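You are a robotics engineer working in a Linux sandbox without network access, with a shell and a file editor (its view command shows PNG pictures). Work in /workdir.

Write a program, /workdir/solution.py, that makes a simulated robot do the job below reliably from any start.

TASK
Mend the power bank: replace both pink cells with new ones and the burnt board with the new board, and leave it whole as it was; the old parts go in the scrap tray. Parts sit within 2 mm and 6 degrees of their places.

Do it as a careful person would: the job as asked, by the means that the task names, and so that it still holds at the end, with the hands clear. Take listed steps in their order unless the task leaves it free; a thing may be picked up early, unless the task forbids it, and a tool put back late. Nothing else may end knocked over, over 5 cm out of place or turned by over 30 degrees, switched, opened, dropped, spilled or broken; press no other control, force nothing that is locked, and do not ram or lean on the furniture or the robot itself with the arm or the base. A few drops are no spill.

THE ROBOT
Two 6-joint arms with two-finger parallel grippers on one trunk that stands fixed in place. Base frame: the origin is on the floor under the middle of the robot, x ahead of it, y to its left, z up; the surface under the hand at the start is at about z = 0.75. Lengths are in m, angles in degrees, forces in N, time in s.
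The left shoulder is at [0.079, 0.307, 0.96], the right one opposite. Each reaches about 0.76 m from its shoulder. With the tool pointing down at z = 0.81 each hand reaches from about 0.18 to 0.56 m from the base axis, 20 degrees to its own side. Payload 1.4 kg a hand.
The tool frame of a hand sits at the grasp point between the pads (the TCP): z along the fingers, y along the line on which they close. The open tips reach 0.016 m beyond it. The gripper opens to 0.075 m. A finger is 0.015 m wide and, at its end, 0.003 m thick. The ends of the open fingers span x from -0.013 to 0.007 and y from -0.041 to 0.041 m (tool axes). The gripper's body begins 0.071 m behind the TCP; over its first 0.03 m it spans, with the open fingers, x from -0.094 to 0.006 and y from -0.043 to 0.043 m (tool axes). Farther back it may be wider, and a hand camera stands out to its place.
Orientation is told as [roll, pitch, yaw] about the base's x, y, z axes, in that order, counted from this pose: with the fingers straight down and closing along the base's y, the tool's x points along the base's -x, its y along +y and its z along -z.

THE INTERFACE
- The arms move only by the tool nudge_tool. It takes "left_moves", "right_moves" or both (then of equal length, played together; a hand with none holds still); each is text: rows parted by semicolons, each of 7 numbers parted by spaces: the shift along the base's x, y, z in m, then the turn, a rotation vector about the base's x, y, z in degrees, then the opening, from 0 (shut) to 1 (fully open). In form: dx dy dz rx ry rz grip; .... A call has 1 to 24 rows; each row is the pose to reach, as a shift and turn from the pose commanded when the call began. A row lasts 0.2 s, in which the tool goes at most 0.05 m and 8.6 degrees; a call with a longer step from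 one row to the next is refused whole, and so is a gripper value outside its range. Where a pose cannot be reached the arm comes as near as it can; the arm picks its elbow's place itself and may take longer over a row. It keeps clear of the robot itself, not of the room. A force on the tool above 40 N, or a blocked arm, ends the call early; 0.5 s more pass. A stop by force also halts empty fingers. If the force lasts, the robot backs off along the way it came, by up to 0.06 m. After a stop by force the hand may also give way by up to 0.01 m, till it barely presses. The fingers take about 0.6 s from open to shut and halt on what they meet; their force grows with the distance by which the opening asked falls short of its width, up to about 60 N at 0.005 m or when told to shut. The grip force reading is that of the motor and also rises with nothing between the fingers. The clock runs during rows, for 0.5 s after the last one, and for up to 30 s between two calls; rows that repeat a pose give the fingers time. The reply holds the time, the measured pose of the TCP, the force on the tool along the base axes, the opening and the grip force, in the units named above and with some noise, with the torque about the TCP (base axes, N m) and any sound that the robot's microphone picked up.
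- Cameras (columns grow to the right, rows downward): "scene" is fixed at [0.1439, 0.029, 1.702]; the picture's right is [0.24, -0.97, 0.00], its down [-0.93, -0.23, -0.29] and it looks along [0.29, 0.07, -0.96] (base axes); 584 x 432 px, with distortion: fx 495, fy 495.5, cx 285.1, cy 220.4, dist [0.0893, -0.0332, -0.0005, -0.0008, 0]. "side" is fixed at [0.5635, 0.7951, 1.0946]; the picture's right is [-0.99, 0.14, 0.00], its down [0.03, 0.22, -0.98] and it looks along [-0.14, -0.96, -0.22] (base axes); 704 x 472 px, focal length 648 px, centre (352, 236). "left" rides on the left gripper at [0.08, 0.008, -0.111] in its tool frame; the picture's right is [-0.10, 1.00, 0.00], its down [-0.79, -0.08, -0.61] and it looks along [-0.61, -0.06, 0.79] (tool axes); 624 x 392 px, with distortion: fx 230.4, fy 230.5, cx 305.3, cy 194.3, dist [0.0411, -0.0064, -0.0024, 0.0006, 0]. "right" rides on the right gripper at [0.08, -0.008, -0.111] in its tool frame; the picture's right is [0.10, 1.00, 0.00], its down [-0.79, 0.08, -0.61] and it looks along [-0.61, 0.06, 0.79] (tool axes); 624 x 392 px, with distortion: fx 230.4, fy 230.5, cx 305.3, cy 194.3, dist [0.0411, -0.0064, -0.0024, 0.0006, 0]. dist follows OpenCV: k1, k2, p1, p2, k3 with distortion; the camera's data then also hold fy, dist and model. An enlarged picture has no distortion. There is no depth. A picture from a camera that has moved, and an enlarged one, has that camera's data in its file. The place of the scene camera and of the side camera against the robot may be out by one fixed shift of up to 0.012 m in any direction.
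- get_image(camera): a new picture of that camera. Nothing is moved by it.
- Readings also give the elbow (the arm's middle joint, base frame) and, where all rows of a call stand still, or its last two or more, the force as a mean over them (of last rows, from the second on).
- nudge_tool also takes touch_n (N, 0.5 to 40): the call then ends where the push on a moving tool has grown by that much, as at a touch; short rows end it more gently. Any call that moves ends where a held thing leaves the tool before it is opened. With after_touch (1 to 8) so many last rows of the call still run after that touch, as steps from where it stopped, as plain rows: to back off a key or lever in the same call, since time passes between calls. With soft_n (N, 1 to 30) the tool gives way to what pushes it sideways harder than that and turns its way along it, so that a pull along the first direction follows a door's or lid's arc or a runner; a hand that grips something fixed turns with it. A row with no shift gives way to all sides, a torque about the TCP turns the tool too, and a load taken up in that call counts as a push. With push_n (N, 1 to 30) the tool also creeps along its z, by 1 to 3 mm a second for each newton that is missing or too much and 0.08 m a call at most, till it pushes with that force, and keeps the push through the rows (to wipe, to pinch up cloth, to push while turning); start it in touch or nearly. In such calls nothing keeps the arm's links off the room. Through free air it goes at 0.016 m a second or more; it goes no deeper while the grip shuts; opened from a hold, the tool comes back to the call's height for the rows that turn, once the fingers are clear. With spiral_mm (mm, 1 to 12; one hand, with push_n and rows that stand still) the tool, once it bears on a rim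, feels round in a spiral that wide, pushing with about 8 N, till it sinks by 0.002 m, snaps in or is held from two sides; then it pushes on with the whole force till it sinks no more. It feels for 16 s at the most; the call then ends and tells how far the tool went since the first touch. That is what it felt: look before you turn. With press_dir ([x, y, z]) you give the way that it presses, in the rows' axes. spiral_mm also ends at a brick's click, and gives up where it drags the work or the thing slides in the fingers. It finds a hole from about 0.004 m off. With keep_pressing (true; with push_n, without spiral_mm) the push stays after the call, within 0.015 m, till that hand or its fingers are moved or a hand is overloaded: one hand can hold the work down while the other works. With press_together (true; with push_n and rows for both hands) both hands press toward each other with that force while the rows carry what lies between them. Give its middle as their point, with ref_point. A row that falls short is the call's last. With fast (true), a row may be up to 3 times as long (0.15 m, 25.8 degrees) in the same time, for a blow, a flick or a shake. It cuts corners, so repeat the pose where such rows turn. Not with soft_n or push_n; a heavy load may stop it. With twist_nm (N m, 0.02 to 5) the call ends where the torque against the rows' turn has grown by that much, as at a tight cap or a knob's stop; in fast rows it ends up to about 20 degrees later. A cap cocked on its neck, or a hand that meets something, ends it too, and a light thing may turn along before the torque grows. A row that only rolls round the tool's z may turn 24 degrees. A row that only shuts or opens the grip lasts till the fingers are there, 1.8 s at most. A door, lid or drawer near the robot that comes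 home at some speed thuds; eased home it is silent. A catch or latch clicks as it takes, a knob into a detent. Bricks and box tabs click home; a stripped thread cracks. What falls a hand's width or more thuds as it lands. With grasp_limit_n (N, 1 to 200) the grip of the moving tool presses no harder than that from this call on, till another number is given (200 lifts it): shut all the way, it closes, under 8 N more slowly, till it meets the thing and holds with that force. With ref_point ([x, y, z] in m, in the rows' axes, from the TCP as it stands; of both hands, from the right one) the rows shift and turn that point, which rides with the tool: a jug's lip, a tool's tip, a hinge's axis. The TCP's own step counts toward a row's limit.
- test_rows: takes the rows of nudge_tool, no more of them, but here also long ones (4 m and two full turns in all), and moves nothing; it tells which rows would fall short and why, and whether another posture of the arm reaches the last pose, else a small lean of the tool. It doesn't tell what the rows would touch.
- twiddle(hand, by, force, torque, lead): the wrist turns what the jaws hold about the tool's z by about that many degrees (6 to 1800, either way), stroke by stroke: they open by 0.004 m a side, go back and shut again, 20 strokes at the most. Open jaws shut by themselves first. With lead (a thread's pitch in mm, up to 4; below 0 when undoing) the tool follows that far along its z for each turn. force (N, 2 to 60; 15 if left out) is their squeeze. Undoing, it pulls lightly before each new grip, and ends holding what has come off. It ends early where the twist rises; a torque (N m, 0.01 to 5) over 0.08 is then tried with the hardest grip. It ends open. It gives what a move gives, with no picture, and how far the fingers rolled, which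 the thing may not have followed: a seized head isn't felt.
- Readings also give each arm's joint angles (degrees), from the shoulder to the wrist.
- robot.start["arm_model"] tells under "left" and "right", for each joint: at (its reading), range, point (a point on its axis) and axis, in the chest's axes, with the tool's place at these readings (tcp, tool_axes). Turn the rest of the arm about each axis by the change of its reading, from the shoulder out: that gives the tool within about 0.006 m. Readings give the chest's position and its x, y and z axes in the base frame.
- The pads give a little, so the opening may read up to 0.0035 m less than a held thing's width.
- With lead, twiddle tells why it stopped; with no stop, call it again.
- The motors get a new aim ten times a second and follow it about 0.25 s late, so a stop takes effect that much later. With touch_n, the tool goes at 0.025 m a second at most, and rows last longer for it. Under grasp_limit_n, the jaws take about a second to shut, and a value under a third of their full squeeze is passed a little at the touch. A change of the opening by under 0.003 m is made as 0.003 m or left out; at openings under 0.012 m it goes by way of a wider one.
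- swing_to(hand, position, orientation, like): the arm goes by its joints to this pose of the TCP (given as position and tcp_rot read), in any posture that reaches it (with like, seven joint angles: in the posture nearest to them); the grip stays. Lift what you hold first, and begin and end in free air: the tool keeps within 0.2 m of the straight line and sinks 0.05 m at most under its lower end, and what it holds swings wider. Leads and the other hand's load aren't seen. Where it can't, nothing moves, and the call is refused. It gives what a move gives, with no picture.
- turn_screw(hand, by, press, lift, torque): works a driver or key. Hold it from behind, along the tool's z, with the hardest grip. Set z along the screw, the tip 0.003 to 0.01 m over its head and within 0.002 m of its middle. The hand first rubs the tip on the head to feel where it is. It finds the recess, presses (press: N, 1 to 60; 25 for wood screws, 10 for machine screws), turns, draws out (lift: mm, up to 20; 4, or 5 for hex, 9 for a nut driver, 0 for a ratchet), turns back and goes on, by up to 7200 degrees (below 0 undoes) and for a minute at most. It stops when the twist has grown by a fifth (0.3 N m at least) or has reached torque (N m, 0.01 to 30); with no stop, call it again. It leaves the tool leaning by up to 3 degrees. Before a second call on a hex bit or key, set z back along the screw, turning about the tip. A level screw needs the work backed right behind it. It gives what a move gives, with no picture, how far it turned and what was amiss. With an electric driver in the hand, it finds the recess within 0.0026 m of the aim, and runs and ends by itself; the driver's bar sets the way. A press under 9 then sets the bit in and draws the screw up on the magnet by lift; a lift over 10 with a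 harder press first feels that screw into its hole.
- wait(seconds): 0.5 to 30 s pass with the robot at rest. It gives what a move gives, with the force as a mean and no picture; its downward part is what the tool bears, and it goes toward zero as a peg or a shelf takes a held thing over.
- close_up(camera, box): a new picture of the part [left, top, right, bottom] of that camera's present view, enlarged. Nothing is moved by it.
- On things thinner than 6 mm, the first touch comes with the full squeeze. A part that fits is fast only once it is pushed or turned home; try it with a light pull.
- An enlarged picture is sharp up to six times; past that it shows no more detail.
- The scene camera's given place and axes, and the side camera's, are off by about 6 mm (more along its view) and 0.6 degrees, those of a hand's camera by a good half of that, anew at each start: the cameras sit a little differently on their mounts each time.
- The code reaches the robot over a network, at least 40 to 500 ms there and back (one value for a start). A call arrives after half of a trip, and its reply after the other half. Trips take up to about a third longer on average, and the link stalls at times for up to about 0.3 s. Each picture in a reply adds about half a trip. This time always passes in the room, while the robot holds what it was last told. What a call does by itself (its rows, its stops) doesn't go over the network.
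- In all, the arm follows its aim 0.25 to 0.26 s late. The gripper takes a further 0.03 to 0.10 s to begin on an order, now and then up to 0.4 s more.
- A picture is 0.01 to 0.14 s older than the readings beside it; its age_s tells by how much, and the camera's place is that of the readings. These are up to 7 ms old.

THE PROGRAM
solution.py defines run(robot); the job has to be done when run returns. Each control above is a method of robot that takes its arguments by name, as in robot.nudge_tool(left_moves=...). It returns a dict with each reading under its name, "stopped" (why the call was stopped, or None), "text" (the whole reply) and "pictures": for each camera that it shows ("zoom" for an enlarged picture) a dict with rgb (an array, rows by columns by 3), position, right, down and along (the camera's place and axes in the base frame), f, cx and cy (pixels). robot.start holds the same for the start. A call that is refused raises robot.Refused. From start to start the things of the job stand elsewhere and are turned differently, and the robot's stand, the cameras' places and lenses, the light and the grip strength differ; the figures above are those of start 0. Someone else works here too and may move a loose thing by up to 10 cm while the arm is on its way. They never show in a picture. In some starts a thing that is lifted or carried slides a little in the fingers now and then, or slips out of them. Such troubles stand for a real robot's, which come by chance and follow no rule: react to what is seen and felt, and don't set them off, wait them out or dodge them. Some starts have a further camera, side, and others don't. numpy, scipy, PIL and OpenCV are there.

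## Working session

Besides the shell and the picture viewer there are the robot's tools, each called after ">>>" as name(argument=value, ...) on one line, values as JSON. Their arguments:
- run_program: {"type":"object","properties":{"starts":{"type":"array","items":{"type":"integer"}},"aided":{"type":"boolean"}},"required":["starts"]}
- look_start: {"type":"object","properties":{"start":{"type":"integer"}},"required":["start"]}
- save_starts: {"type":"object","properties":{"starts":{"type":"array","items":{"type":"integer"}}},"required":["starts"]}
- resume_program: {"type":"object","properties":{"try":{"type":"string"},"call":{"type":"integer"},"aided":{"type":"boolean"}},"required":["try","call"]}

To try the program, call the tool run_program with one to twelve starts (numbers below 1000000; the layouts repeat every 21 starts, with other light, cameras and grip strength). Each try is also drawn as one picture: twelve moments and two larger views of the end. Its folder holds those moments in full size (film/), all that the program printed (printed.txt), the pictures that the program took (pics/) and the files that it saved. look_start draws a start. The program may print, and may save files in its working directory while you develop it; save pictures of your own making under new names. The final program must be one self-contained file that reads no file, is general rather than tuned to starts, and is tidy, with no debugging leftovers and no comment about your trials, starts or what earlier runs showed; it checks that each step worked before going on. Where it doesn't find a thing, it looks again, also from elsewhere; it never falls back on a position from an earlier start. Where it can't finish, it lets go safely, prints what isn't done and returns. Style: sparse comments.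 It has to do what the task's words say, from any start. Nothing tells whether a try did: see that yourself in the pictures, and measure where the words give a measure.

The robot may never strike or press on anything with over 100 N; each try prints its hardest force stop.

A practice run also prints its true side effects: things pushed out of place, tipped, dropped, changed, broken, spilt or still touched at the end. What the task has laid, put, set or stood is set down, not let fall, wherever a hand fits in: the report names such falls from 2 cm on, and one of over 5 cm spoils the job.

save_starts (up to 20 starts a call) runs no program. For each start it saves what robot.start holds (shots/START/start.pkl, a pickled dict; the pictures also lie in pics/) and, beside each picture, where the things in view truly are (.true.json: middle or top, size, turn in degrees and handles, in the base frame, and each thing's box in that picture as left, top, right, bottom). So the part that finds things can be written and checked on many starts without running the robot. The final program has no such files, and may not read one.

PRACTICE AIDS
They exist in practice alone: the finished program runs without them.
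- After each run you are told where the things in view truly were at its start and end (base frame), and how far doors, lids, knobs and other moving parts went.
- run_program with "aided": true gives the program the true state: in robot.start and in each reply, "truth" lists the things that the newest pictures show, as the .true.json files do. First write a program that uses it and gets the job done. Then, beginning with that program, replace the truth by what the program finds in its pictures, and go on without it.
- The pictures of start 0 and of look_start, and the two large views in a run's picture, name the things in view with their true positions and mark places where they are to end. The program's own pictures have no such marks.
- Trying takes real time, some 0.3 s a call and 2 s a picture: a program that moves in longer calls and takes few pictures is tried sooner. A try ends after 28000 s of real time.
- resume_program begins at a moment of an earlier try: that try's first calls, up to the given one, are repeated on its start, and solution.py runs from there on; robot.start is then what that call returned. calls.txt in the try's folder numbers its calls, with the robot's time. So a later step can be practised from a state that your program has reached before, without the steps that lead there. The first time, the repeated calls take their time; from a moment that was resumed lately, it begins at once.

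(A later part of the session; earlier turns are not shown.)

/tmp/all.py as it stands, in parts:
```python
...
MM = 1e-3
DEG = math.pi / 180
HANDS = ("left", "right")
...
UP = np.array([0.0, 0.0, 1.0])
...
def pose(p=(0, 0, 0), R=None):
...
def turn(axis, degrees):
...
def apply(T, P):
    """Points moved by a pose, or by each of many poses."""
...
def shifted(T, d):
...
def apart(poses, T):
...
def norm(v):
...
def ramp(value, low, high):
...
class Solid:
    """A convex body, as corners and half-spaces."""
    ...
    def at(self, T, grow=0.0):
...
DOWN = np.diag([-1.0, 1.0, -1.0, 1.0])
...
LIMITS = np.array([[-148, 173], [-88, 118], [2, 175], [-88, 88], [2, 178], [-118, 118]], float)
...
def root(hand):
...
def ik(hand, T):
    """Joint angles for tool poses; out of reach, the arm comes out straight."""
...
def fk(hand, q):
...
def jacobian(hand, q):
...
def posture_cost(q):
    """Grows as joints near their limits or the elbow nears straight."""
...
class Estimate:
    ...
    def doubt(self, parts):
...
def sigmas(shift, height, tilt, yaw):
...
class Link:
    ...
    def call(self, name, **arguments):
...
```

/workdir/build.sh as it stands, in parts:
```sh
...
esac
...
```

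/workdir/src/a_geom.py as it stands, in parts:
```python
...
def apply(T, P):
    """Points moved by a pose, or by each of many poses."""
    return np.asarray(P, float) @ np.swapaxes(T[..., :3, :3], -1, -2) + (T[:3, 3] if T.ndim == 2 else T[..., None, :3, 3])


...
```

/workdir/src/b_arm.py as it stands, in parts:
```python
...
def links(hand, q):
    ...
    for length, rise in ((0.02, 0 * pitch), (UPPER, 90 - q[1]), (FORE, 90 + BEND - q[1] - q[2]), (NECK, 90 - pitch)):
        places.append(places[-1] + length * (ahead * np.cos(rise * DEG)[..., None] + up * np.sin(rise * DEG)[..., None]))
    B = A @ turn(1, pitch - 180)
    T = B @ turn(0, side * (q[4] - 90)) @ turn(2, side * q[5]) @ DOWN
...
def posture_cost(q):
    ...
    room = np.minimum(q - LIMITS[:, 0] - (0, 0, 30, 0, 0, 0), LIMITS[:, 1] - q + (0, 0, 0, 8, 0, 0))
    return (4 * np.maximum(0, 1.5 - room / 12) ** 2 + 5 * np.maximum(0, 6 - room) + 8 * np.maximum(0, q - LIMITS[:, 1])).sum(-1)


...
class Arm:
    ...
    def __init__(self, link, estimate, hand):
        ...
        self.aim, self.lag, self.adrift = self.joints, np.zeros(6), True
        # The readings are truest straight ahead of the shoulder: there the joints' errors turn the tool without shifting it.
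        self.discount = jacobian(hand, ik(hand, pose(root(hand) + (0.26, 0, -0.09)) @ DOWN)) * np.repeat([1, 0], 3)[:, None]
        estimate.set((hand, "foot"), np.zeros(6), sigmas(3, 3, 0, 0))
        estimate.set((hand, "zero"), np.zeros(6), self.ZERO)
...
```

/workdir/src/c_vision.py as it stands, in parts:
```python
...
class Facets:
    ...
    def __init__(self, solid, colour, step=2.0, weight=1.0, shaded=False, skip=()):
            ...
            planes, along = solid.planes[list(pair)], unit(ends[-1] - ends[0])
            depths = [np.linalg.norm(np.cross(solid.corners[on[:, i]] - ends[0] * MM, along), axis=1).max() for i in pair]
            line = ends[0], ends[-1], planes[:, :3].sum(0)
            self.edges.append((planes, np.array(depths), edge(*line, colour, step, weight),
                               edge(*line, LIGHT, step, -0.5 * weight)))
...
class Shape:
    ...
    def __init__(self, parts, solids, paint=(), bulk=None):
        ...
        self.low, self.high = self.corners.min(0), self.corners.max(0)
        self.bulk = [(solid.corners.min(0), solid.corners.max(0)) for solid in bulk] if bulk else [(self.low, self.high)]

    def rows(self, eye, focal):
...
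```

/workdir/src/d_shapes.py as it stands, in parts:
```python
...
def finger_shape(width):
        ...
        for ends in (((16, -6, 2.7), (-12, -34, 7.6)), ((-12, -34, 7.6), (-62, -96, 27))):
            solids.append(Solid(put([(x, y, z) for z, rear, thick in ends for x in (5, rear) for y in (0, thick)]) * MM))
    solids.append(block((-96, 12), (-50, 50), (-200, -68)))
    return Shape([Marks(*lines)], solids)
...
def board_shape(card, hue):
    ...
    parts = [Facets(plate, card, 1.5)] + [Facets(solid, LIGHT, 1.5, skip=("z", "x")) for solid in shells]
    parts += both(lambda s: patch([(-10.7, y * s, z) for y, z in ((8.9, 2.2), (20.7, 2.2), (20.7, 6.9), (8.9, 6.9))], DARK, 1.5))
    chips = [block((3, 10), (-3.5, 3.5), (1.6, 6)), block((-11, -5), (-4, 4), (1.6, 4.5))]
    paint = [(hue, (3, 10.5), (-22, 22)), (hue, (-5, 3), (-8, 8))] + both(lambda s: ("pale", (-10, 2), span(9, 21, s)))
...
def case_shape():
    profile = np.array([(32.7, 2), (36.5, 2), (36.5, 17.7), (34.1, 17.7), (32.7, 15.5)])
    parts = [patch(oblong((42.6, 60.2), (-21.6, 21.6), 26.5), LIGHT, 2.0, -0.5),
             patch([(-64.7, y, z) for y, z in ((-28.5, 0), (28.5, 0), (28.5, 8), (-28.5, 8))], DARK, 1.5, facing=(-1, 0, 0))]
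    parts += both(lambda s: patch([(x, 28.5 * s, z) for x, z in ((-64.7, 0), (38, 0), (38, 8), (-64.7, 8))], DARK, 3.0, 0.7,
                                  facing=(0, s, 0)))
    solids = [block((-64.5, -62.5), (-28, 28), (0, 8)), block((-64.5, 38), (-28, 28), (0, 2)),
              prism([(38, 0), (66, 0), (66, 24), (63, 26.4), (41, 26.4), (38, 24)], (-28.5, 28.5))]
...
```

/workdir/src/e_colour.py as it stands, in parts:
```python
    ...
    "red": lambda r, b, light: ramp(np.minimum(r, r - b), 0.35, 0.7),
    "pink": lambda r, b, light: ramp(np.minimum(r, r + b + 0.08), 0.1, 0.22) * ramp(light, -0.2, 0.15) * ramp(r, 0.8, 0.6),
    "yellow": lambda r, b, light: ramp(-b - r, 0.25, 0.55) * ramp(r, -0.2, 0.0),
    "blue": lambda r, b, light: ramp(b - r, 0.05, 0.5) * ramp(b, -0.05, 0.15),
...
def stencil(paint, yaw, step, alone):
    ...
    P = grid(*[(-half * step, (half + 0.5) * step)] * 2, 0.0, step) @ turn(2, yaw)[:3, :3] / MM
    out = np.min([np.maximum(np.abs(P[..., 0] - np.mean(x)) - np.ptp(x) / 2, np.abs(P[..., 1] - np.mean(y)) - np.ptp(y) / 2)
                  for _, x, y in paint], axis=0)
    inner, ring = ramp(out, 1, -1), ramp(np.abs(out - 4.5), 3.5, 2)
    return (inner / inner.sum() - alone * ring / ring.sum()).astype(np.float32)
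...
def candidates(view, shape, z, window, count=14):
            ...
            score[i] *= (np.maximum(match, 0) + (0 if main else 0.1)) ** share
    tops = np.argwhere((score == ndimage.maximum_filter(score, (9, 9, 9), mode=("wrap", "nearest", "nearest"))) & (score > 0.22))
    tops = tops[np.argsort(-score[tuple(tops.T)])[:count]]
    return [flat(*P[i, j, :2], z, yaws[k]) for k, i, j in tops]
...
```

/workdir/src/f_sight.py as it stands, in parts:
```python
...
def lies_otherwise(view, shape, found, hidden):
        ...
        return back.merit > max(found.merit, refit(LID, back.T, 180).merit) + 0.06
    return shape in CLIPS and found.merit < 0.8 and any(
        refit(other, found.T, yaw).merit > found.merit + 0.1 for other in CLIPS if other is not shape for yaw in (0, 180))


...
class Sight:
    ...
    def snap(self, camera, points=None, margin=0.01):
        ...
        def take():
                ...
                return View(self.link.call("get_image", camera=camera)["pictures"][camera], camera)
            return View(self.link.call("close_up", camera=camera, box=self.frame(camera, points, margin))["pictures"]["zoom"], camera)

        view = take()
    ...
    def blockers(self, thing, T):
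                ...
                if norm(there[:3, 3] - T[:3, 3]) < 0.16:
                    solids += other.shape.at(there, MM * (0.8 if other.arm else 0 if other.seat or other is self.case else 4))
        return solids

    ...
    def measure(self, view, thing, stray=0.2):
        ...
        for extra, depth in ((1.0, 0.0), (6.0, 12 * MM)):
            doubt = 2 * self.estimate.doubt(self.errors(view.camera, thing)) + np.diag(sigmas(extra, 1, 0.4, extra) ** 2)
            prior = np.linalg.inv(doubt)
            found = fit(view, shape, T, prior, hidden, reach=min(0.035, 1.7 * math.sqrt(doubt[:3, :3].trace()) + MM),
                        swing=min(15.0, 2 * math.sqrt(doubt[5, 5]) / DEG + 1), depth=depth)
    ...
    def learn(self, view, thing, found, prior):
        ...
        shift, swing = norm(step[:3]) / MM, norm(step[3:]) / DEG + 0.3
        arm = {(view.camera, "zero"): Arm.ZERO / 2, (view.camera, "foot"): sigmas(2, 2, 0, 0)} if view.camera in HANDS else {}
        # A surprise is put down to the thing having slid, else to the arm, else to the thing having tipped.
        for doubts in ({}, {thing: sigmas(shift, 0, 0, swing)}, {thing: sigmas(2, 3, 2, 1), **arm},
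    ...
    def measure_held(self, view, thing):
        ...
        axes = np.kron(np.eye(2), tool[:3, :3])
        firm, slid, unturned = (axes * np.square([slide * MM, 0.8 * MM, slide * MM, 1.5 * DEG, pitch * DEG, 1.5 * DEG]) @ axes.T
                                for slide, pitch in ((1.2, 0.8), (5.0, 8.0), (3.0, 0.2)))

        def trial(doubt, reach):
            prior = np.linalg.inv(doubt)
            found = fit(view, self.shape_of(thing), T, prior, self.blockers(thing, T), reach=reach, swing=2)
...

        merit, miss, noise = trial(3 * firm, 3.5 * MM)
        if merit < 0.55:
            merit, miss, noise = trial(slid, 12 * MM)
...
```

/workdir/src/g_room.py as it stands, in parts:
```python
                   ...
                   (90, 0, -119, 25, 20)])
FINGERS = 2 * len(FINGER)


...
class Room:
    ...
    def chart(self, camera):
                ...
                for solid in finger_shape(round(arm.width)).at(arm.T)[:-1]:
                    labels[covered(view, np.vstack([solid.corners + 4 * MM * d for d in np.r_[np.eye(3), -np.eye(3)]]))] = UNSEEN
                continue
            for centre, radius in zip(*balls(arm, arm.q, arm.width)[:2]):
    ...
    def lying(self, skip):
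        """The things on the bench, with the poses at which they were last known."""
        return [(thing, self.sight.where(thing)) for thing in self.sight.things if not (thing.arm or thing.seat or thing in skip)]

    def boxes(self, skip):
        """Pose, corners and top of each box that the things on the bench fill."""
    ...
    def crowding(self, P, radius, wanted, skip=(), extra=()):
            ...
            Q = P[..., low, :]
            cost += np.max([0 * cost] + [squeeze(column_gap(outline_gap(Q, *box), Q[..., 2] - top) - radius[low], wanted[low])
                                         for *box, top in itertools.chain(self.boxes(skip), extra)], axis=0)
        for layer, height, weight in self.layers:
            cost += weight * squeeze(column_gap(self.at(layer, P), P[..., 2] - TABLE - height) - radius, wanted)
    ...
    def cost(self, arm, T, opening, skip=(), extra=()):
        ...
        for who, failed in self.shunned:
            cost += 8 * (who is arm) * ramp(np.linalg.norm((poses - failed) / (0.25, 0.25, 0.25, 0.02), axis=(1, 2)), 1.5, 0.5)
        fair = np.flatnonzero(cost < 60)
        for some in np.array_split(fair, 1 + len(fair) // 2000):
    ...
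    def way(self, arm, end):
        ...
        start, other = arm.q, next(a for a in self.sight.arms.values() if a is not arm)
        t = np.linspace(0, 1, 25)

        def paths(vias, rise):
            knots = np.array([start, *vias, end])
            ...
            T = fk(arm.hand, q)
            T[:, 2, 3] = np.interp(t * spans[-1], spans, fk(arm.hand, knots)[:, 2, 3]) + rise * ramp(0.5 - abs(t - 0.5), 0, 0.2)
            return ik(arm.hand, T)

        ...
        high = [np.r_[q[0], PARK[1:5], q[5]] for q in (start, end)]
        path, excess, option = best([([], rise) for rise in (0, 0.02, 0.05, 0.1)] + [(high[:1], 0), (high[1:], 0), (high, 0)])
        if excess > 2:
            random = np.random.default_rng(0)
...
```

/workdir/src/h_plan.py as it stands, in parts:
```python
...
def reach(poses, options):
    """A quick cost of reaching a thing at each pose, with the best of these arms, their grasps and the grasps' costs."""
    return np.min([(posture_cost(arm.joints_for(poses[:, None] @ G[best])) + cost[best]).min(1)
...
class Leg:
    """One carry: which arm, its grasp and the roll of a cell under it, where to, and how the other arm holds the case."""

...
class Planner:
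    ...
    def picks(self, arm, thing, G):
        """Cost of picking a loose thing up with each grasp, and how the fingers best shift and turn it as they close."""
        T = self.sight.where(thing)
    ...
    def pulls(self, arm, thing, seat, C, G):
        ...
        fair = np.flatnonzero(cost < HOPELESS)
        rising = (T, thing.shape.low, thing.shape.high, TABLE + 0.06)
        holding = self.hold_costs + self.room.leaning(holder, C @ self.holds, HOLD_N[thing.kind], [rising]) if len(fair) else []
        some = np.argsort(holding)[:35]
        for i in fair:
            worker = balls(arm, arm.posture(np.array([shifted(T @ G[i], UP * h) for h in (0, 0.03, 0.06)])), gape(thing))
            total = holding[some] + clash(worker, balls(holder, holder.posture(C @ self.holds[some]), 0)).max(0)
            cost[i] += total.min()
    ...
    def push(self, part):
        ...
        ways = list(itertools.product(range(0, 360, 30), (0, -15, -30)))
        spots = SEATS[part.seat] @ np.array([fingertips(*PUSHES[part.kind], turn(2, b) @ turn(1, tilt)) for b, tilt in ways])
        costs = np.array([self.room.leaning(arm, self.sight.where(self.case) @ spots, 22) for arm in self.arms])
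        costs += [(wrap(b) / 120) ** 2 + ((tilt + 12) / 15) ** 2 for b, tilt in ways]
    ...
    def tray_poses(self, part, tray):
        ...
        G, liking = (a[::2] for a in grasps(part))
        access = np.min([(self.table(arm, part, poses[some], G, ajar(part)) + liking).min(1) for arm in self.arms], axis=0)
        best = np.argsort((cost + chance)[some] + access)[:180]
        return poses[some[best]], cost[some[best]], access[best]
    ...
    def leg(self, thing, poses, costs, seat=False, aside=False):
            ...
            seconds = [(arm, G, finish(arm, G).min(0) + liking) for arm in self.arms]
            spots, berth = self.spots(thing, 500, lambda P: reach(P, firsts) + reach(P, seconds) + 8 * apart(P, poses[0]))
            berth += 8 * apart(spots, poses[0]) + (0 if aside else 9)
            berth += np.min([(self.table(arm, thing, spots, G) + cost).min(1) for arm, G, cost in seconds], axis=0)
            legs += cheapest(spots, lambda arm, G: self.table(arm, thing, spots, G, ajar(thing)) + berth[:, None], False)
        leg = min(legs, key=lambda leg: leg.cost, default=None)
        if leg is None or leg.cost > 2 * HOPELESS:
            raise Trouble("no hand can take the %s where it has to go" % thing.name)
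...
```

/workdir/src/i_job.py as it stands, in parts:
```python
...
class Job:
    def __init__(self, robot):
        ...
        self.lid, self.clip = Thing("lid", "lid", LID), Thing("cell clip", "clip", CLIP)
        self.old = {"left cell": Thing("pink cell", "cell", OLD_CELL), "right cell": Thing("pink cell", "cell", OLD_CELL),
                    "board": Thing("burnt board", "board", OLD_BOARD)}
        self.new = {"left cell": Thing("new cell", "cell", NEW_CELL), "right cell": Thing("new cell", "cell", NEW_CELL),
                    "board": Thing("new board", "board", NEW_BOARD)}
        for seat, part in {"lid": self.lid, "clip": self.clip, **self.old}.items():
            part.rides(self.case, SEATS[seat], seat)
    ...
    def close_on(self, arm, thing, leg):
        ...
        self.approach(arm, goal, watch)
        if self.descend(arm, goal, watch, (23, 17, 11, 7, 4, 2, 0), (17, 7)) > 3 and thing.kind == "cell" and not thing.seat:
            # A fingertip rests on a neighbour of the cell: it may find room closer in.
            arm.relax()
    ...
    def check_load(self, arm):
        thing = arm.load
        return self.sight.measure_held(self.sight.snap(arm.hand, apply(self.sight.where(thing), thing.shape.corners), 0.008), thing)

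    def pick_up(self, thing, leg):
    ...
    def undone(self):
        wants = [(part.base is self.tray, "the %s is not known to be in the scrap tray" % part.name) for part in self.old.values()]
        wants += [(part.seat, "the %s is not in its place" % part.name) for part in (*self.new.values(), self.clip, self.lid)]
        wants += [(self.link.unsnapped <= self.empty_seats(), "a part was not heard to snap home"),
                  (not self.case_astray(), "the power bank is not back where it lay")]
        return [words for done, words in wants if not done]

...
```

```bash
cd /workdir && cat > tidy1.py <<'EOF'
from sub import sub
sub('a', '''    return np.asarray(P, float) @ np.swapaxes(T[..., :3, :3], -1, -2) + (T[:3, 3] if T.ndim == 2 else T[..., None, :3, 3])
''', '''    shift = T[:3, 3] if T.ndim == 2 else T[..., None, :3, 3]
    return np.asarray(P, float) @ np.swapaxes(T[..., :3, :3], -1, -2) + shift
''')
sub('b', '''        places.append(places[-1] + length * (ahead * np.cos(rise * DEG)[..., None] + up * np.sin(rise * DEG)[..., None]))
''', '''        along = ahead * np.cos(rise * DEG)[..., None] + up * np.sin(rise * DEG)[..., None]
        places.append(places[-1] + length * along)
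''')
sub('b', '''    return (4 * np.maximum(0, 1.5 - room / 12) ** 2 + 5 * np.maximum(0, 6 - room) + 8 * np.maximum(0, q - LIMITS[:, 1])).sum(-1)
''', '''    beyond = np.maximum(0, q - LIMITS[:, 1])
    return (4 * np.maximum(0, 1.5 - room / 12) ** 2 + 5 * np.maximum(0, 6 - room) + 8 * beyond).sum(-1)
''')
sub('b', '''        # The readings are truest straight ahead of the shoulder: there the joints' errors turn the tool without shifting it.
        self.discount = jacobian(hand, ik(hand, pose(root(hand) + (0.26, 0, -0.09)) @ DOWN)) * np.repeat([1, 0], 3)[:, None]
''', '''        # Straight ahead of the shoulder, the joints' errors turn the tool without shifting it.
        truest = ik(hand, pose(root(hand) + (0.26, 0, -0.09)) @ DOWN)
        self.discount = jacobian(hand, truest) * np.repeat([1, 0], 3)[:, None]
''')
sub('c', '''            depths = [np.linalg.norm(np.cross(solid.corners[on[:, i]] - ends[0] * MM, along), axis=1).max() for i in pair]
''', '''            depths = [np.linalg.norm(np.cross(solid.corners[on[:, i]] - ends[0] * MM, along), axis=1).max()
                      for i in pair]
''')
sub('c', '''        self.bulk = [(solid.corners.min(0), solid.corners.max(0)) for solid in bulk] if bulk else [(self.low, self.high)]
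''', '''        self.bulk = [(body.corners.min(0), body.corners.max(0)) for body in bulk or [self]]
''')
sub('d', '''            solids.append(Solid(put([(x, y, z) for z, rear, thick in ends for x in (5, rear) for y in (0, thick)]) * MM))
''', '''            corners = [(x, y, z) for z, rear, thick in ends for x in (5, rear) for y in (0, thick)]
            solids.append(Solid(put(corners) * MM))
''')
sub('d', '''    parts += both(lambda s: patch([(-10.7, y * s, z) for y, z in ((8.9, 2.2), (20.7, 2.2), (20.7, 6.9), (8.9, 6.9))], DARK, 1.5))
''', '''    mouth = (8.9, 2.2), (20.7, 2.2), (20.7, 6.9), (8.9, 6.9)
    parts += both(lambda s: patch([(-10.7, y * s, z) for y, z in mouth], DARK, 1.5))
''')
sub('d', '''    parts = [patch(oblong((42.6, 60.2), (-21.6, 21.6), 26.5), LIGHT, 2.0, -0.5),
             patch([(-64.7, y, z) for y, z in ((-28.5, 0), (28.5, 0), (28.5, 8), (-28.5, 8))], DARK, 1.5, facing=(-1, 0, 0))]
    parts += both(lambda s: patch([(x, 28.5 * s, z) for x, z in ((-64.7, 0), (38, 0), (38, 8), (-64.7, 8))], DARK, 3.0, 0.7,
                                  facing=(0, s, 0)))
''', '''    front, flank = ((-28.5, 0), (28.5, 0), (28.5, 8), (-28.5, 8)), ((-64.7, 0), (38, 0), (38, 8), (-64.7, 8))
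    parts = [patch(oblong((42.6, 60.2), (-21.6, 21.6), 26.5), LIGHT, 2.0, -0.5),
             patch([(-64.7, y, z) for y, z in front], DARK, 1.5, facing=(-1, 0, 0))]
    parts += both(lambda s: patch([(x, 28.5 * s, z) for x, z in flank], DARK, 3.0, 0.7, facing=(0, s, 0)))
''')
sub('e', '''    "pink": lambda r, b, light: ramp(np.minimum(r, r + b + 0.08), 0.1, 0.22) * ramp(light, -0.2, 0.15) * ramp(r, 0.8, 0.6),
''', '''    "pink": lambda r, b, light: (ramp(np.minimum(r, r + b + 0.08), 0.1, 0.22) * ramp(light, -0.2, 0.15)
                                 * ramp(r, 0.8, 0.6)),
''')
sub('e', '''    out = np.min([np.maximum(np.abs(P[..., 0] - np.mean(x)) - np.ptp(x) / 2, np.abs(P[..., 1] - np.mean(y)) - np.ptp(y) / 2)
                  for _, x, y in paint], axis=0)
''', '''    out = np.min([(np.abs(P[..., :2] - np.mean(spans, 1)) - np.ptp(spans, 1) / 2).max(-1) for _, *spans in paint], 0)
''')
sub('e', '''    tops = np.argwhere((score == ndimage.maximum_filter(score, (9, 9, 9), mode=("wrap", "nearest", "nearest"))) & (score > 0.22))
''', '''    peaks = ndimage.maximum_filter(score, (9, 9, 9), mode=("wrap", "nearest", "nearest"))
    tops = np.argwhere((score == peaks) & (score > 0.22))
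''')
sub('f', '''    return shape in CLIPS and found.merit < 0.8 and any(
        refit(other, found.T, yaw).merit > found.merit + 0.1 for other in CLIPS if other is not shape for yaw in (0, 180))
''', '''    return shape in CLIPS and found.merit < 0.8 and any(refit(other, found.T, yaw).merit > found.merit + 0.1
                                                        for other in CLIPS if other is not shape for yaw in (0, 180))
''')
sub('f', '''            return View(self.link.call("close_up", camera=camera, box=self.frame(camera, points, margin))["pictures"]["zoom"], camera)
''', '''            box = self.frame(camera, points, margin)
            return View(self.link.call("close_up", camera=camera, box=box)["pictures"]["zoom"], camera)
''')
sub('f', '''                    solids += other.shape.at(there, MM * (0.8 if other.arm else 0 if other.seat or other is self.case else 4))
''', '''                    margin = 0.8 if other.arm else 0 if other.seat or other is self.case else 4
                    solids += other.shape.at(there, MM * margin)
''')
sub('f', '''            doubt = 2 * self.estimate.doubt(self.errors(view.camera, thing)) + np.diag(sigmas(extra, 1, 0.4, extra) ** 2)
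''', '''            doubt = 2 * self.estimate.doubt(self.errors(view.camera, thing))
            doubt += np.diag(sigmas(extra, 1, 0.4, extra) ** 2)
''')
sub('f', '''        arm = {(view.camera, "zero"): Arm.ZERO / 2, (view.camera, "foot"): sigmas(2, 2, 0, 0)} if view.camera in HANDS else {}
''', '''        arm = {}
        if view.camera in HANDS:
            arm = {(view.camera, "zero"): Arm.ZERO / 2, (view.camera, "foot"): sigmas(2, 2, 0, 0)}
''')
sub('f', '''        firm, slid, unturned = (axes * np.square([slide * MM, 0.8 * MM, slide * MM, 1.5 * DEG, pitch * DEG, 1.5 * DEG]) @ axes.T
                                for slide, pitch in ((1.2, 0.8), (5.0, 8.0), (3.0, 0.2)))

        def trial(doubt, reach):
''', '''
        def looseness(slide, pitch):
            return axes * np.square([slide * MM, 0.8 * MM, slide * MM, 1.5 * DEG, pitch * DEG, 1.5 * DEG]) @ axes.T

        def trial(doubt, reach):
''')
sub('f', '''        merit, miss, noise = trial(3 * firm, 3.5 * MM)
''', '''        firm, slid, unturned = looseness(1.2, 0.8), looseness(5.0, 8.0), looseness(3.0, 0.2)
        merit, miss, noise = trial(3 * firm, 3.5 * MM)
''')
sub('g', '''FINGERS = 2 * len(FINGER)
''', '')
sub('g', '''                    labels[covered(view, np.vstack([solid.corners + 4 * MM * d for d in np.r_[np.eye(3), -np.eye(3)]]))] = UNSEEN
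''', '''                    swollen = np.vstack([solid.corners + 4 * MM * d for d in np.r_[np.eye(3), -np.eye(3)]])
                    labels[covered(view, swollen)] = UNSEEN
''')
sub('g', '''        return [(thing, self.sight.where(thing)) for thing in self.sight.things if not (thing.arm or thing.seat or thing in skip)]
''', '''        return [(thing, self.sight.where(thing)) for thing in self.sight.things
                if not (thing.arm or thing.seat or thing in skip)]
''')
sub('g', '''            cost += np.max([0 * cost] + [squeeze(column_gap(outline_gap(Q, *box), Q[..., 2] - top) - radius[low], wanted[low])
                                         for *box, top in itertools.chain(self.boxes(skip), extra)], axis=0)
''', '''            reaches = (column_gap(outline_gap(Q, *box), Q[..., 2] - top) for *box, top in [*self.boxes(skip), *extra])
            cost += np.max([0 * cost] + [squeeze(gaps - radius[low], wanted[low]) for gaps in reaches], axis=0)
''')
sub('g', '''            cost += 8 * (who is arm) * ramp(np.linalg.norm((poses - failed) / (0.25, 0.25, 0.25, 0.02), axis=(1, 2)), 1.5, 0.5)
''', '''            unlike = np.linalg.norm((poses - failed) / (0.25, 0.25, 0.25, 0.02), axis=(1, 2))
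            cost += 8 * (who is arm) * ramp(unlike, 1.5, 0.5)
''')
sub('g', '''            T[:, 2, 3] = np.interp(t * spans[-1], spans, fk(arm.hand, knots)[:, 2, 3]) + rise * ramp(0.5 - abs(t - 0.5), 0, 0.2)
''', '''            T[:, 2, 3] = np.interp(t * spans[-1], spans, fk(arm.hand, knots)[:, 2, 3]) + rise * arch
''')
sub('g', '''        t = np.linspace(0, 1, 25)
''', '''        t = np.linspace(0, 1, 25)
        arch = ramp(0.5 - abs(t - 0.5), 0, 0.2)
''')
sub('g', '''        path, excess, option = best([([], rise) for rise in (0, 0.02, 0.05, 0.1)] + [(high[:1], 0), (high[1:], 0), (high, 0)])
''', '''        direct = [([], rise) for rise in (0, 0.02, 0.05, 0.1)]
        path, excess, option = best(direct + [(high[:1], 0), (high[1:], 0), (high, 0)])
''')
sub('h', '''"""A quick cost of reaching a thing at each pose, with the best of these arms, their grasps and the grasps' costs."""''',
 '''"""A quick cost of reaching a thing at each pose, with the best of these (arm, grasps, their costs)."""''')
sub('h', '''"""One carry: which arm, its grasp and the roll of a cell under it, where to, and how the other arm holds the case."""''',
 '''"""One carry: which arm, its grasp, the roll of a cell under it, where to, and the other arm's hold."""''')
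sub('h', '''"""Cost of picking a loose thing up with each grasp, and how the fingers best shift and turn it as they close."""''',
 '''"""Cost of picking a loose thing up with each grasp, and how the closing fingers best shift and turn it."""''')
sub('h', '''        rising = (T, thing.shape.low, thing.shape.high, TABLE + 0.06)
        holding = self.hold_costs + self.room.leaning(holder, C @ self.holds, HOLD_N[thing.kind], [rising]) if len(fair) else []
''', '''        if not len(fair):
            return cost, self.holds[choice]
        rising = (T, thing.shape.low, thing.shape.high, TABLE + 0.06)
        holding = self.hold_costs + self.room.leaning(holder, C @ self.holds, HOLD_N[thing.kind], [rising])
''')
sub('h', '''            worker = balls(arm, arm.posture(np.array([shifted(T @ G[i], UP * h) for h in (0, 0.03, 0.06)])), gape(thing))
''', '''            lifts = np.array([shifted(T @ G[i], UP * height) for height in (0, 0.03, 0.06)])
            worker = balls(arm, arm.posture(lifts), gape(thing))
''')
sub('h', '''        spots = SEATS[part.seat] @ np.array([fingertips(*PUSHES[part.kind], turn(2, b) @ turn(1, tilt)) for b, tilt in ways])
''', '''        turns = [turn(2, b) @ turn(1, tilt) for b, tilt in ways]
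        spots = SEATS[part.seat] @ np.array([fingertips(*PUSHES[part.kind], orientation) for orientation in turns])
''')
sub('h', '''        access = np.min([(self.table(arm, part, poses[some], G, ajar(part)) + liking).min(1) for arm in self.arms], axis=0)
''', '''        access = np.min([self.table(arm, part, poses[some], G, ajar(part)) + liking for arm in self.arms], axis=(0, 2))
''')
sub('h', '''            spots, berth = self.spots(thing, 500, lambda P: reach(P, firsts) + reach(P, seconds) + 8 * apart(P, poses[0]))
''', '''            spots, berth = self.spots(thing, 500,
                                      lambda P: reach(P, firsts) + reach(P, seconds) + 8 * apart(P, poses[0]))
''')
sub('h', '''            legs += cheapest(spots, lambda arm, G: self.table(arm, thing, spots, G, ajar(thing)) + berth[:, None], False)
''', '''            legs += cheapest(spots, lambda arm, G: self.table(arm, thing, spots, G, ajar(thing)) + berth[:, None],
                             False)
''')
sub('i', '''        self.old = {"left cell": Thing("pink cell", "cell", OLD_CELL), "right cell": Thing("pink cell", "cell", OLD_CELL),
                    "board": Thing("burnt board", "board", OLD_BOARD)}
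        self.new = {"left cell": Thing("new cell", "cell", NEW_CELL), "right cell": Thing("new cell", "cell", NEW_CELL),
                    "board": Thing("new board", "board", NEW_BOARD)}
''', '''        self.old = {seat: Thing("pink cell", "cell", OLD_CELL) for seat in ("left cell", "right cell")}
        self.new = {seat: Thing("new cell", "cell", NEW_CELL) for seat in self.old}
        self.old["board"] = Thing("burnt board", "board", OLD_BOARD)
        self.new["board"] = Thing("new board", "board", NEW_BOARD)
''')
sub('i', '''        if self.descend(arm, goal, watch, (23, 17, 11, 7, 4, 2, 0), (17, 7)) > 3 and thing.kind == "cell" and not thing.seat:
''', '''        height = self.descend(arm, goal, watch, (23, 17, 11, 7, 4, 2, 0), (17, 7))
        if height > 3 and thing.kind == "cell" and not thing.seat:
''')
sub('i', '''        return self.sight.measure_held(self.sight.snap(arm.hand, apply(self.sight.where(thing), thing.shape.corners), 0.008), thing)
''', '''        corners = apply(self.sight.where(thing), thing.shape.corners)
        return self.sight.measure_held(self.sight.snap(arm.hand, corners, 0.008), thing)
''')
sub('i', '''        wants = [(part.base is self.tray, "the %s is not known to be in the scrap tray" % part.name) for part in self.old.values()]
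        wants += [(part.seat, "the %s is not in its place" % part.name) for part in (*self.new.values(), self.clip, self.lid)]
''', '''        wants = [(part.base is self.tray, "the %s is not known to be in the scrap tray" % part.name)
                 for part in self.old.values()]
        wants += [(part.seat, "the %s is not in its place" % part.name)
                  for part in (*self.new.values(), self.clip, self.lid)]
''')
EOF
python3 tidy1.py && awk 'length>120{print FILENAME":"FNR": "$0}' src/*.py; ./build.sh final; python3 - <<'EOF'
import importlib.util, sys, numpy as np, glob
def load(name, files):
    src=''.join(open(f).read() for f in files)
    m=type(sys)(name); exec(compile(src,name,'exec'),m.__dict__); return m
a=load('old',sorted(glob.glob('snap/pre_tidy/*.py'))); b=load('new',sorted(glob.glob('src/*.py')))
for n in 'CASE CLIP LID TRAY CLIP_ON_SIDE OLD_CELL OLD_BOARD'.split():
    A,B=getattr(a,n),getattr(b,n)
    assert np.allclose(A.corners,B.corners) and np.allclose(np.array(A.bulk),np.array(B.bulk))
    eye=np.array([.1,.2,.3]); assert np.allclose(A.rows(eye,500),B.rows(eye,500))
    for y in (0,30): assert np.allclose(a.stencil(A.paint,y,0.002,True),b.stencil(B.paint,y,0.002,True))
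q=np.random.default_rng(0).uniform(-100,170,(50,6))
assert np.allclose(a.posture_cost(q),b.posture_cost(q)) and np.allclose(a.fk('left',q),b.fk('left',q))
print('same')
EOF
```

```text
same
```

```bash
cd /workdir && cat src/c_vision.py | sed -n 1,72p; echo ......; sed -n 86,166p src/c_vision.py; echo ......; sed -n 176,330p src/c_vision.py
```

```text
# ---------------------------------------------------------------- fitting shapes to pictures

class View:
    """A picture and the pose of its camera (x right, y down, z along)."""

    def __init__(self, picture, camera=None):
        self.rgb = np.asarray(picture["rgb"]).astype(np.float32)
        self.camera = camera
        self.T = self.given = camera_pose(picture)
        self.f = np.array([picture["f"], picture.get("fy", picture["f"])], float)
        self.c = np.array([picture["cx"], picture["cy"]], float)
        self.dist = picture.get("dist")
        self.size = np.array(self.rgb.shape[1::-1])
        self.smooth = {}

    @property
    def eye(self):
        return self.T[:3, 3]

    def project(self, P):
        Q = (np.asarray(P, float) - self.eye) @ self.T[:3, :3]
        u = Q[..., :2] / np.maximum(Q[..., 2:], 1e-3)
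        if self.dist is not None:
            k1, k2, p1, p2 = self.dist[:4]
            x, y = u[..., 0], u[..., 1]
            r = x * x + y * y
            s = 1 + k1 * np.minimum(r, 3) + k2 * np.minimum(r, 3) ** 2
            u = np.stack([x * s + 2 * p1 * x * y + p2 * (r + 2 * x * x),
                          y * s + p1 * (r + 2 * y * y) + 2 * p2 * x * y], -1)
        return u * self.f + self.c

    def inside(self, u, margin=0):
        return np.all((u >= margin) & (u <= self.size - 1 - margin), axis=-1)

    def shows(self, P, margin=0):
        return self.inside(self.project(P), margin) & (unit(P - self.eye) @ self.T[:3, 2] > 0.4)

    def sample(self, u, blur=0.0):
        if blur not in self.smooth:
            self.smooth[blur] = cv2.GaussianBlur(self.rgb, (0, 0), blur) if blur else self.rgb
        grid = np.clip(u, -1, 4000).reshape(len(u), -1, 2).astype(np.float32)
        out = cv2.remap(self.smooth[blur], grid, None, cv2.INTER_LINEAR, borderMode=cv2.BORDER_REPLICATE)
        return out.reshape(u.shape[:-1] + (3,))


def camera_pose(picture):
    u, _, vt = np.linalg.svd(np.c_[picture["right"], picture["down"], picture["along"]])
    return pose(picture["position"], u @ vt)


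WIDE, CLOSE = (3.5, 2.2, 1.4, 0.8, 0.6), (1.4, 0.9, 0.6)
LIGHT, DARK = (1 / 3,) * 3, (-1 / 3,) * 3


def edge(a, b, out, colour, step=2.0, weight=1.0):
    """Rows of point, tangent, outward side, colour contrast and weight along a line given in mm."""
    a, b = np.array(a, float), np.array(b, float)
    length = norm(b - a)
    n = max(1, int(length / step))
    t = (np.arange(n)[:, None] + 0.5) / n
    t = 0.5 + (t - 0.5) * max(0.0, 1 - 1.0 / length)
    return np.c_[(a + t * (b - a)) * MM, np.tile(np.r_[unit(b - a), unit(out), colour, weight], (n, 1))]


class Facets:
    """The outline of a convex solid. A shaded one also shows creases, and no edge of a face seen edge-on."""

    def __init__(self, solid, colour, step=2.0, weight=1.0, shaded=False, skip=()):
        self.shaded, self.middle = shaded, solid.corners.mean(0)
        on = np.abs(solid.corners @ solid.planes[:, :3].T + solid.planes[:, 3]) < 0.01 * MM
......

    def rows(self, eye, focal):
        scale = focal / np.square(eye - self.middle).sum()
        lines = []
        for planes, depths, outline, crease in self.edges:
            widths = (planes[:, :3] @ eye + planes[:, 3]) * depths * scale
            if self.shaded and any(1 < w < 4 for w in widths):
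                continue
            if (widths[0] > 0) != (widths[1] > 0):
                lines.append(outline)
            elif self.shaded and widths.min() > 1:
                lines.append(crease)
        return lines


class Drum:
    """The outline of a cylinder along x; bands are (from, to, colour) in mm, rings (x, side, colour)."""

    def __init__(self, radius, bands, rings, centre=(0, 0)):
        self.radius, self.bands, self.rings, self.centre = radius, bands, rings, np.array([0.0, *centre])
        self.ends = {-1: bands[0][0], 1: bands[-1][1]}

    def rows(self, eye, focal):
        e, r = eye / MM - self.centre, self.radius
        towards, half = math.atan2(e[2], e[1]), math.acos(min(1.0, r / math.hypot(e[1], e[2])))
        lines = []
        for a in (towards - half, towards + half):
            out = np.array([0, math.cos(a), math.sin(a)])
            for start, end, colour in self.bands:
                lines.append(edge(self.centre + r * out + (start, 0, 0), self.centre + r * out + (end, 0, 0),
                                  out, colour))
        for x, side, colour in self.rings:
            facing = x == self.ends[side] and side * (e[0] - x) > 0
            a = towards + (math.pi + np.linspace(-1, 1, 16) * (math.pi - half) * 0.9 if facing
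                           else np.linspace(-1, 1, 14) * half * 0.85)
            out = np.c_[0 * a, np.cos(a), np.sin(a)]
            lines.append(np.c_[(self.centre + r * out + (x, 0, 0)) * MM, np.cross((1, 0, 0), out),
                               out * facing + (side, 0, 0), np.tile(np.r_[colour, 1.5], (len(a), 1))])
        return lines


class Marks:
    """Lines that stay where they are from any side; with facing, they count only when seen from that side."""

    def __init__(self, *lines, facing=None):
        self.lines, self.facing = list(lines), facing

    def rows(self, eye, focal):
        if self.facing is not None and unit(eye - self.lines[0][0, :3]) @ self.facing < 0.25:
            return []
        return self.lines


def patch(points, colour, step=2.0, weight=1.0, facing=None):
    """The border of a flat convex mark, from its corners in mm."""
    P = np.array(points, float)
    lines = []
    for a, b in zip(P, np.roll(P, -1, 0)):
        out, along = a - P.mean(0), unit(b - a)
        lines.append(edge(a, b, out - (out @ along) * along, colour, step, weight))
    return Marks(*lines, facing=facing)


def oblong(x, y, z):
    return [(x[0], y[0], z), (x[1], y[0], z), (x[1], y[1], z), (x[0], y[1], z)]


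class Placed:
    """A shape as a part of a larger one."""

    def __init__(self, shape, T):
        self.shape, self.T = shape, T

    def rows(self, eye, focal):
        rows = self.shape.rows(apply(inv(self.T), eye), focal).copy()
        rows[:, :9] = (rows[:, :9].reshape(-1, 3, 3) @ self.T[:3, :3].T).reshape(-1, 9)
        rows[:, :3] += self.T[:3, 3]
        return [rows]


class Shape:
......
        return np.vstack([np.zeros((0, 13))] + [r for part in self.parts for r in part.rows(eye, focal)])

    def outline(self, view, T, hidden_by=()):
        eye = apply(inv(T), view.eye)
        rows = self.rows(eye, view.f[0])
        keep = np.ones(len(rows), bool)
        for solid in self.solids:
            keep &= ~solid.hides(eye, rows[:, :3] + 0.3 * MM * rows[:, 6:9], 0.8 * MM)
        P = apply(T, rows[:, :3])
        for solid in hidden_by:
            keep &= ~solid.hides(view.eye, P)
        return rows[keep & view.inside(view.project(P), 4)]

    def at(self, T, grow=0.0):
        return [solid.at(T, grow) for solid in self.solids]

    def joined(self, others):
        """This shape with others, given as (shape, pose), fixed to it."""
        return Shape(self.parts + [Placed(*other) for other in others],
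                     self.solids + [solid for shape, T in others for solid in shape.at(T)],
                     self.paint + [(hue, np.add(x, T[0, 3] / MM), np.add(y, T[1, 3] / MM))
                                   for shape, T in others for hue, x, y in shape.paint])


def edge_normals(view, T, rows):
    P = apply(T, rows[:, :3])
    u = view.project(P)
    along = unit(view.project(P + 1e-4 * rows[:, 3:6] @ T[:3, :3].T) - u)
    n = np.c_[-along[:, 1], along[:, 0]]
    out = view.project(P + 1e-4 * rows[:, 6:9] @ T[:3, :3].T) - u
    return u, along, n * np.where((n * out).sum(1) < 0, -1, 1)[:, None]


def pixel_motion(view, T, rows):
    """How each point moves in the picture for a small shift and turn of the shape."""
    P = apply(T, rows[:, :3])
    u = view.project(P)
    D = np.stack([(view.project(P + 1e-5 * e) - u) / 1e-5 for e in np.eye(3)], -1)
    return np.concatenate([D, np.cross((P - T[:3, 3])[:, None], D)], -1)


def contrast(inner, outer, rows):
    """Relative step in the wanted colour from outside to inside; weight below 0 takes either sign."""
    shape = (len(rows),) + (1,) * (inner.ndim - 2)
    step = ((inner - outer) * rows[:, 9:12].reshape(shape + (3,))).sum(-1)
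    step = np.where(rows[:, 12].reshape(shape) < 0, np.abs(step), step)
    return step, step / ((inner + outer).mean(-1) / 2 + 25)


def search(view, shape, T, hidden_by, reach, swing, count):
    """The few level shifts and turns of the shape at which its outline matches best."""
    rows = shape.outline(view, T, hidden_by)
    if len(rows) < 8:
        return [T]
    rows = rows[np.linspace(0, len(rows) - 1, min(len(rows), 170)).astype(int)]
    centre = apply(T, rows[:, :3]).mean(0)
    u, _, n = edge_normals(view, T, rows)
    J = pixel_motion(view, T, rows)
    pivot = lever(T[:3, 3] - centre)
    scale = view.f[0] / norm(centre - view.eye)
    step = max(1.2 / scale, 0.45 * MM, reach / 10)
    arm = max(np.linalg.norm(apply(T, rows[:, :3]) - centre, axis=1).max(), 0.01)
    shifts = np.arange(-round(reach / step), round(reach / step) + 1) * step
    half = min(9, round(swing * DEG * arm / step / 1.3))
    turns = np.linspace(-swing, swing, 2 * half + 1) * DEG if half else np.zeros(1)
    grid = np.array([(x, y, 0, 0, 0, a) for x in shifts for y in shifts for a in turns]) @ pivot.T
    at = u[:, None] + (J @ grid.T).transpose(0, 2, 1)
    width = round(max(1.2, 0.7 * step * scale), 1)
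    _, c = contrast(view.sample(at - width * n[:, None], width * 0.7),
                    view.sample(at + width * n[:, None], width * 0.7), rows)
    score = (np.abs(rows[:, 12]) @ (c / (np.abs(c) + 0.25))).reshape(len(shifts), len(shifts), -1)
    peaks = np.flatnonzero(score == ndimage.maximum_filter(score, 3))
    return [nudged(T, grid[i]) for i in peaks[np.argsort(-score.ravel()[peaks])[:count]]]


def find_edges(view, T, rows, reach):
    """For each outline point: its normal, the pixel where the edge is, and how clear it is."""
    u, along, n = edge_normals(view, T, rows)
    s = np.arange(-reach - 2, reach + 2.1, 0.5)
    t = np.linspace(-2, 2, 5)
    at = u[:, None, None] + s[None, :, None, None] * n[:, None, None] + t[None, None, :, None] * along[:, None, None]
    profile = view.sample(at, 0.7).mean(2)
    step, c = contrast(profile[:, :-4], profile[:, 4:], rows)
    s = s[2:-2]
    peak = np.zeros_like(step, bool)
    peak[:, 1:-1] = (step[:, 1:-1] >= step[:, :-2]) & (step[:, 1:-1] > step[:, 2:]) & (step[:, 1:-1] > 0)
    merit = np.where(peak, np.sqrt(np.abs(c)) * np.exp(-0.5 * (s / reach) ** 2), 0)
    k = np.clip(merit.argmax(1), 1, len(s) - 2)
    i = np.arange(len(rows))
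    a, b, d = step[i, k - 1], step[i, k], step[i, k + 1]
    offset = s[k] + 0.5 * np.clip((a - d) / np.minimum(2 * (a - 2 * b + d), -1e-6), -0.5, 0.5)
    clear = np.where(merit[i, k] > 0, np.clip((c[i, k] - 0.025) / 0.12, 0, 1), 0)
    return n, u + offset[:, None] * n, clear


class Fit:
    def __init__(self, T, info=None, share=0.0, count=0, merit=-1.0):
        self.T, self.share, self.count, self.merit = T, share, count, merit
        self.info = np.zeros((6, 6)) if info is None else info


def spread(shift, height, tilt, yaw):
    """Information matrix of a pose known within these mm and degrees."""
    return np.diag(sigmas(shift, height, tilt, yaw) ** -2)


def refine(view, shape, T, anchor, prior, hidden_by, rounds):
    """Draw the outline onto the nearest edges, looking for them within so many mm in each round."""
    scale = view.f[0] * MM / norm(T[:3, 3] - view.eye)
    for i, reach in enumerate(rounds):
        if i < 2:
            rows = shape.outline(view, T, hidden_by)
        if len(rows) < 8:
            return Fit(T)
        width = max(2.5, round(reach * scale))
        n, found, clear = find_edges(view, T, rows, width)
        J = np.einsum("ni,nij->nj", n, pixel_motion(view, T, rows))
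        weight = np.abs(rows[:, 12])
        miss = (n * (found - view.project(apply(T, rows[:, :3])))).sum(1)
        step, pull = np.zeros(6), prior @ gap(anchor, T)
        for tolerance in width * np.array([0.9, 0.6, 0.45, 0.4]):
            w = clear * weight / (0.8 + 0.1 * width) ** 2 / (1 + ((miss - J @ step) / tolerance) ** 2) ** 2
            info = (J * w[:, None]).T @ J
            step = np.linalg.solve(info + prior, J.T @ (w * miss) + pull)
        T, miss = nudged(T, step), np.abs(miss - J @ step) / max(1.3, 0.4 * scale)
    good = (miss < 1) & (clear > 0.3)
    merit = (weight * clear / (1 + miss ** 4)).sum() / (weight.sum() + 10)
    return Fit(T, info, float(weight[good].sum() / weight.sum()), int(good.sum()), float(merit))


def fit(view, shape, T, prior, hidden_by=(), reach=3 * MM, swing=3.0, depth=0.0):
    """The pose near T at which a shape best matches the edges in the picture."""
    def best(start, reach, swing, rounds):
        starts = search(view, shape, start, hidden_by, reach, swing, 4)
        return max((refine(view, shape, S, T, prior, hidden_by, rounds) for S in starts), key=lambda f: f.merit)

    if reach <= 4 * MM:
        return best(T, reach, swing, CLOSE)
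    nearer = unit(view.eye - T[:3, 3]) * depth
    rough = max((best(shifted(T, k * nearer), reach, swing, WIDE) for k in ((0, 1, -1) if depth else (0,))),
                key=lambda f: f.merit)
    return max(rough, best(rough.T, 3 * MM, min(swing, 3.0), CLOSE), key=lambda f: f.merit)
```

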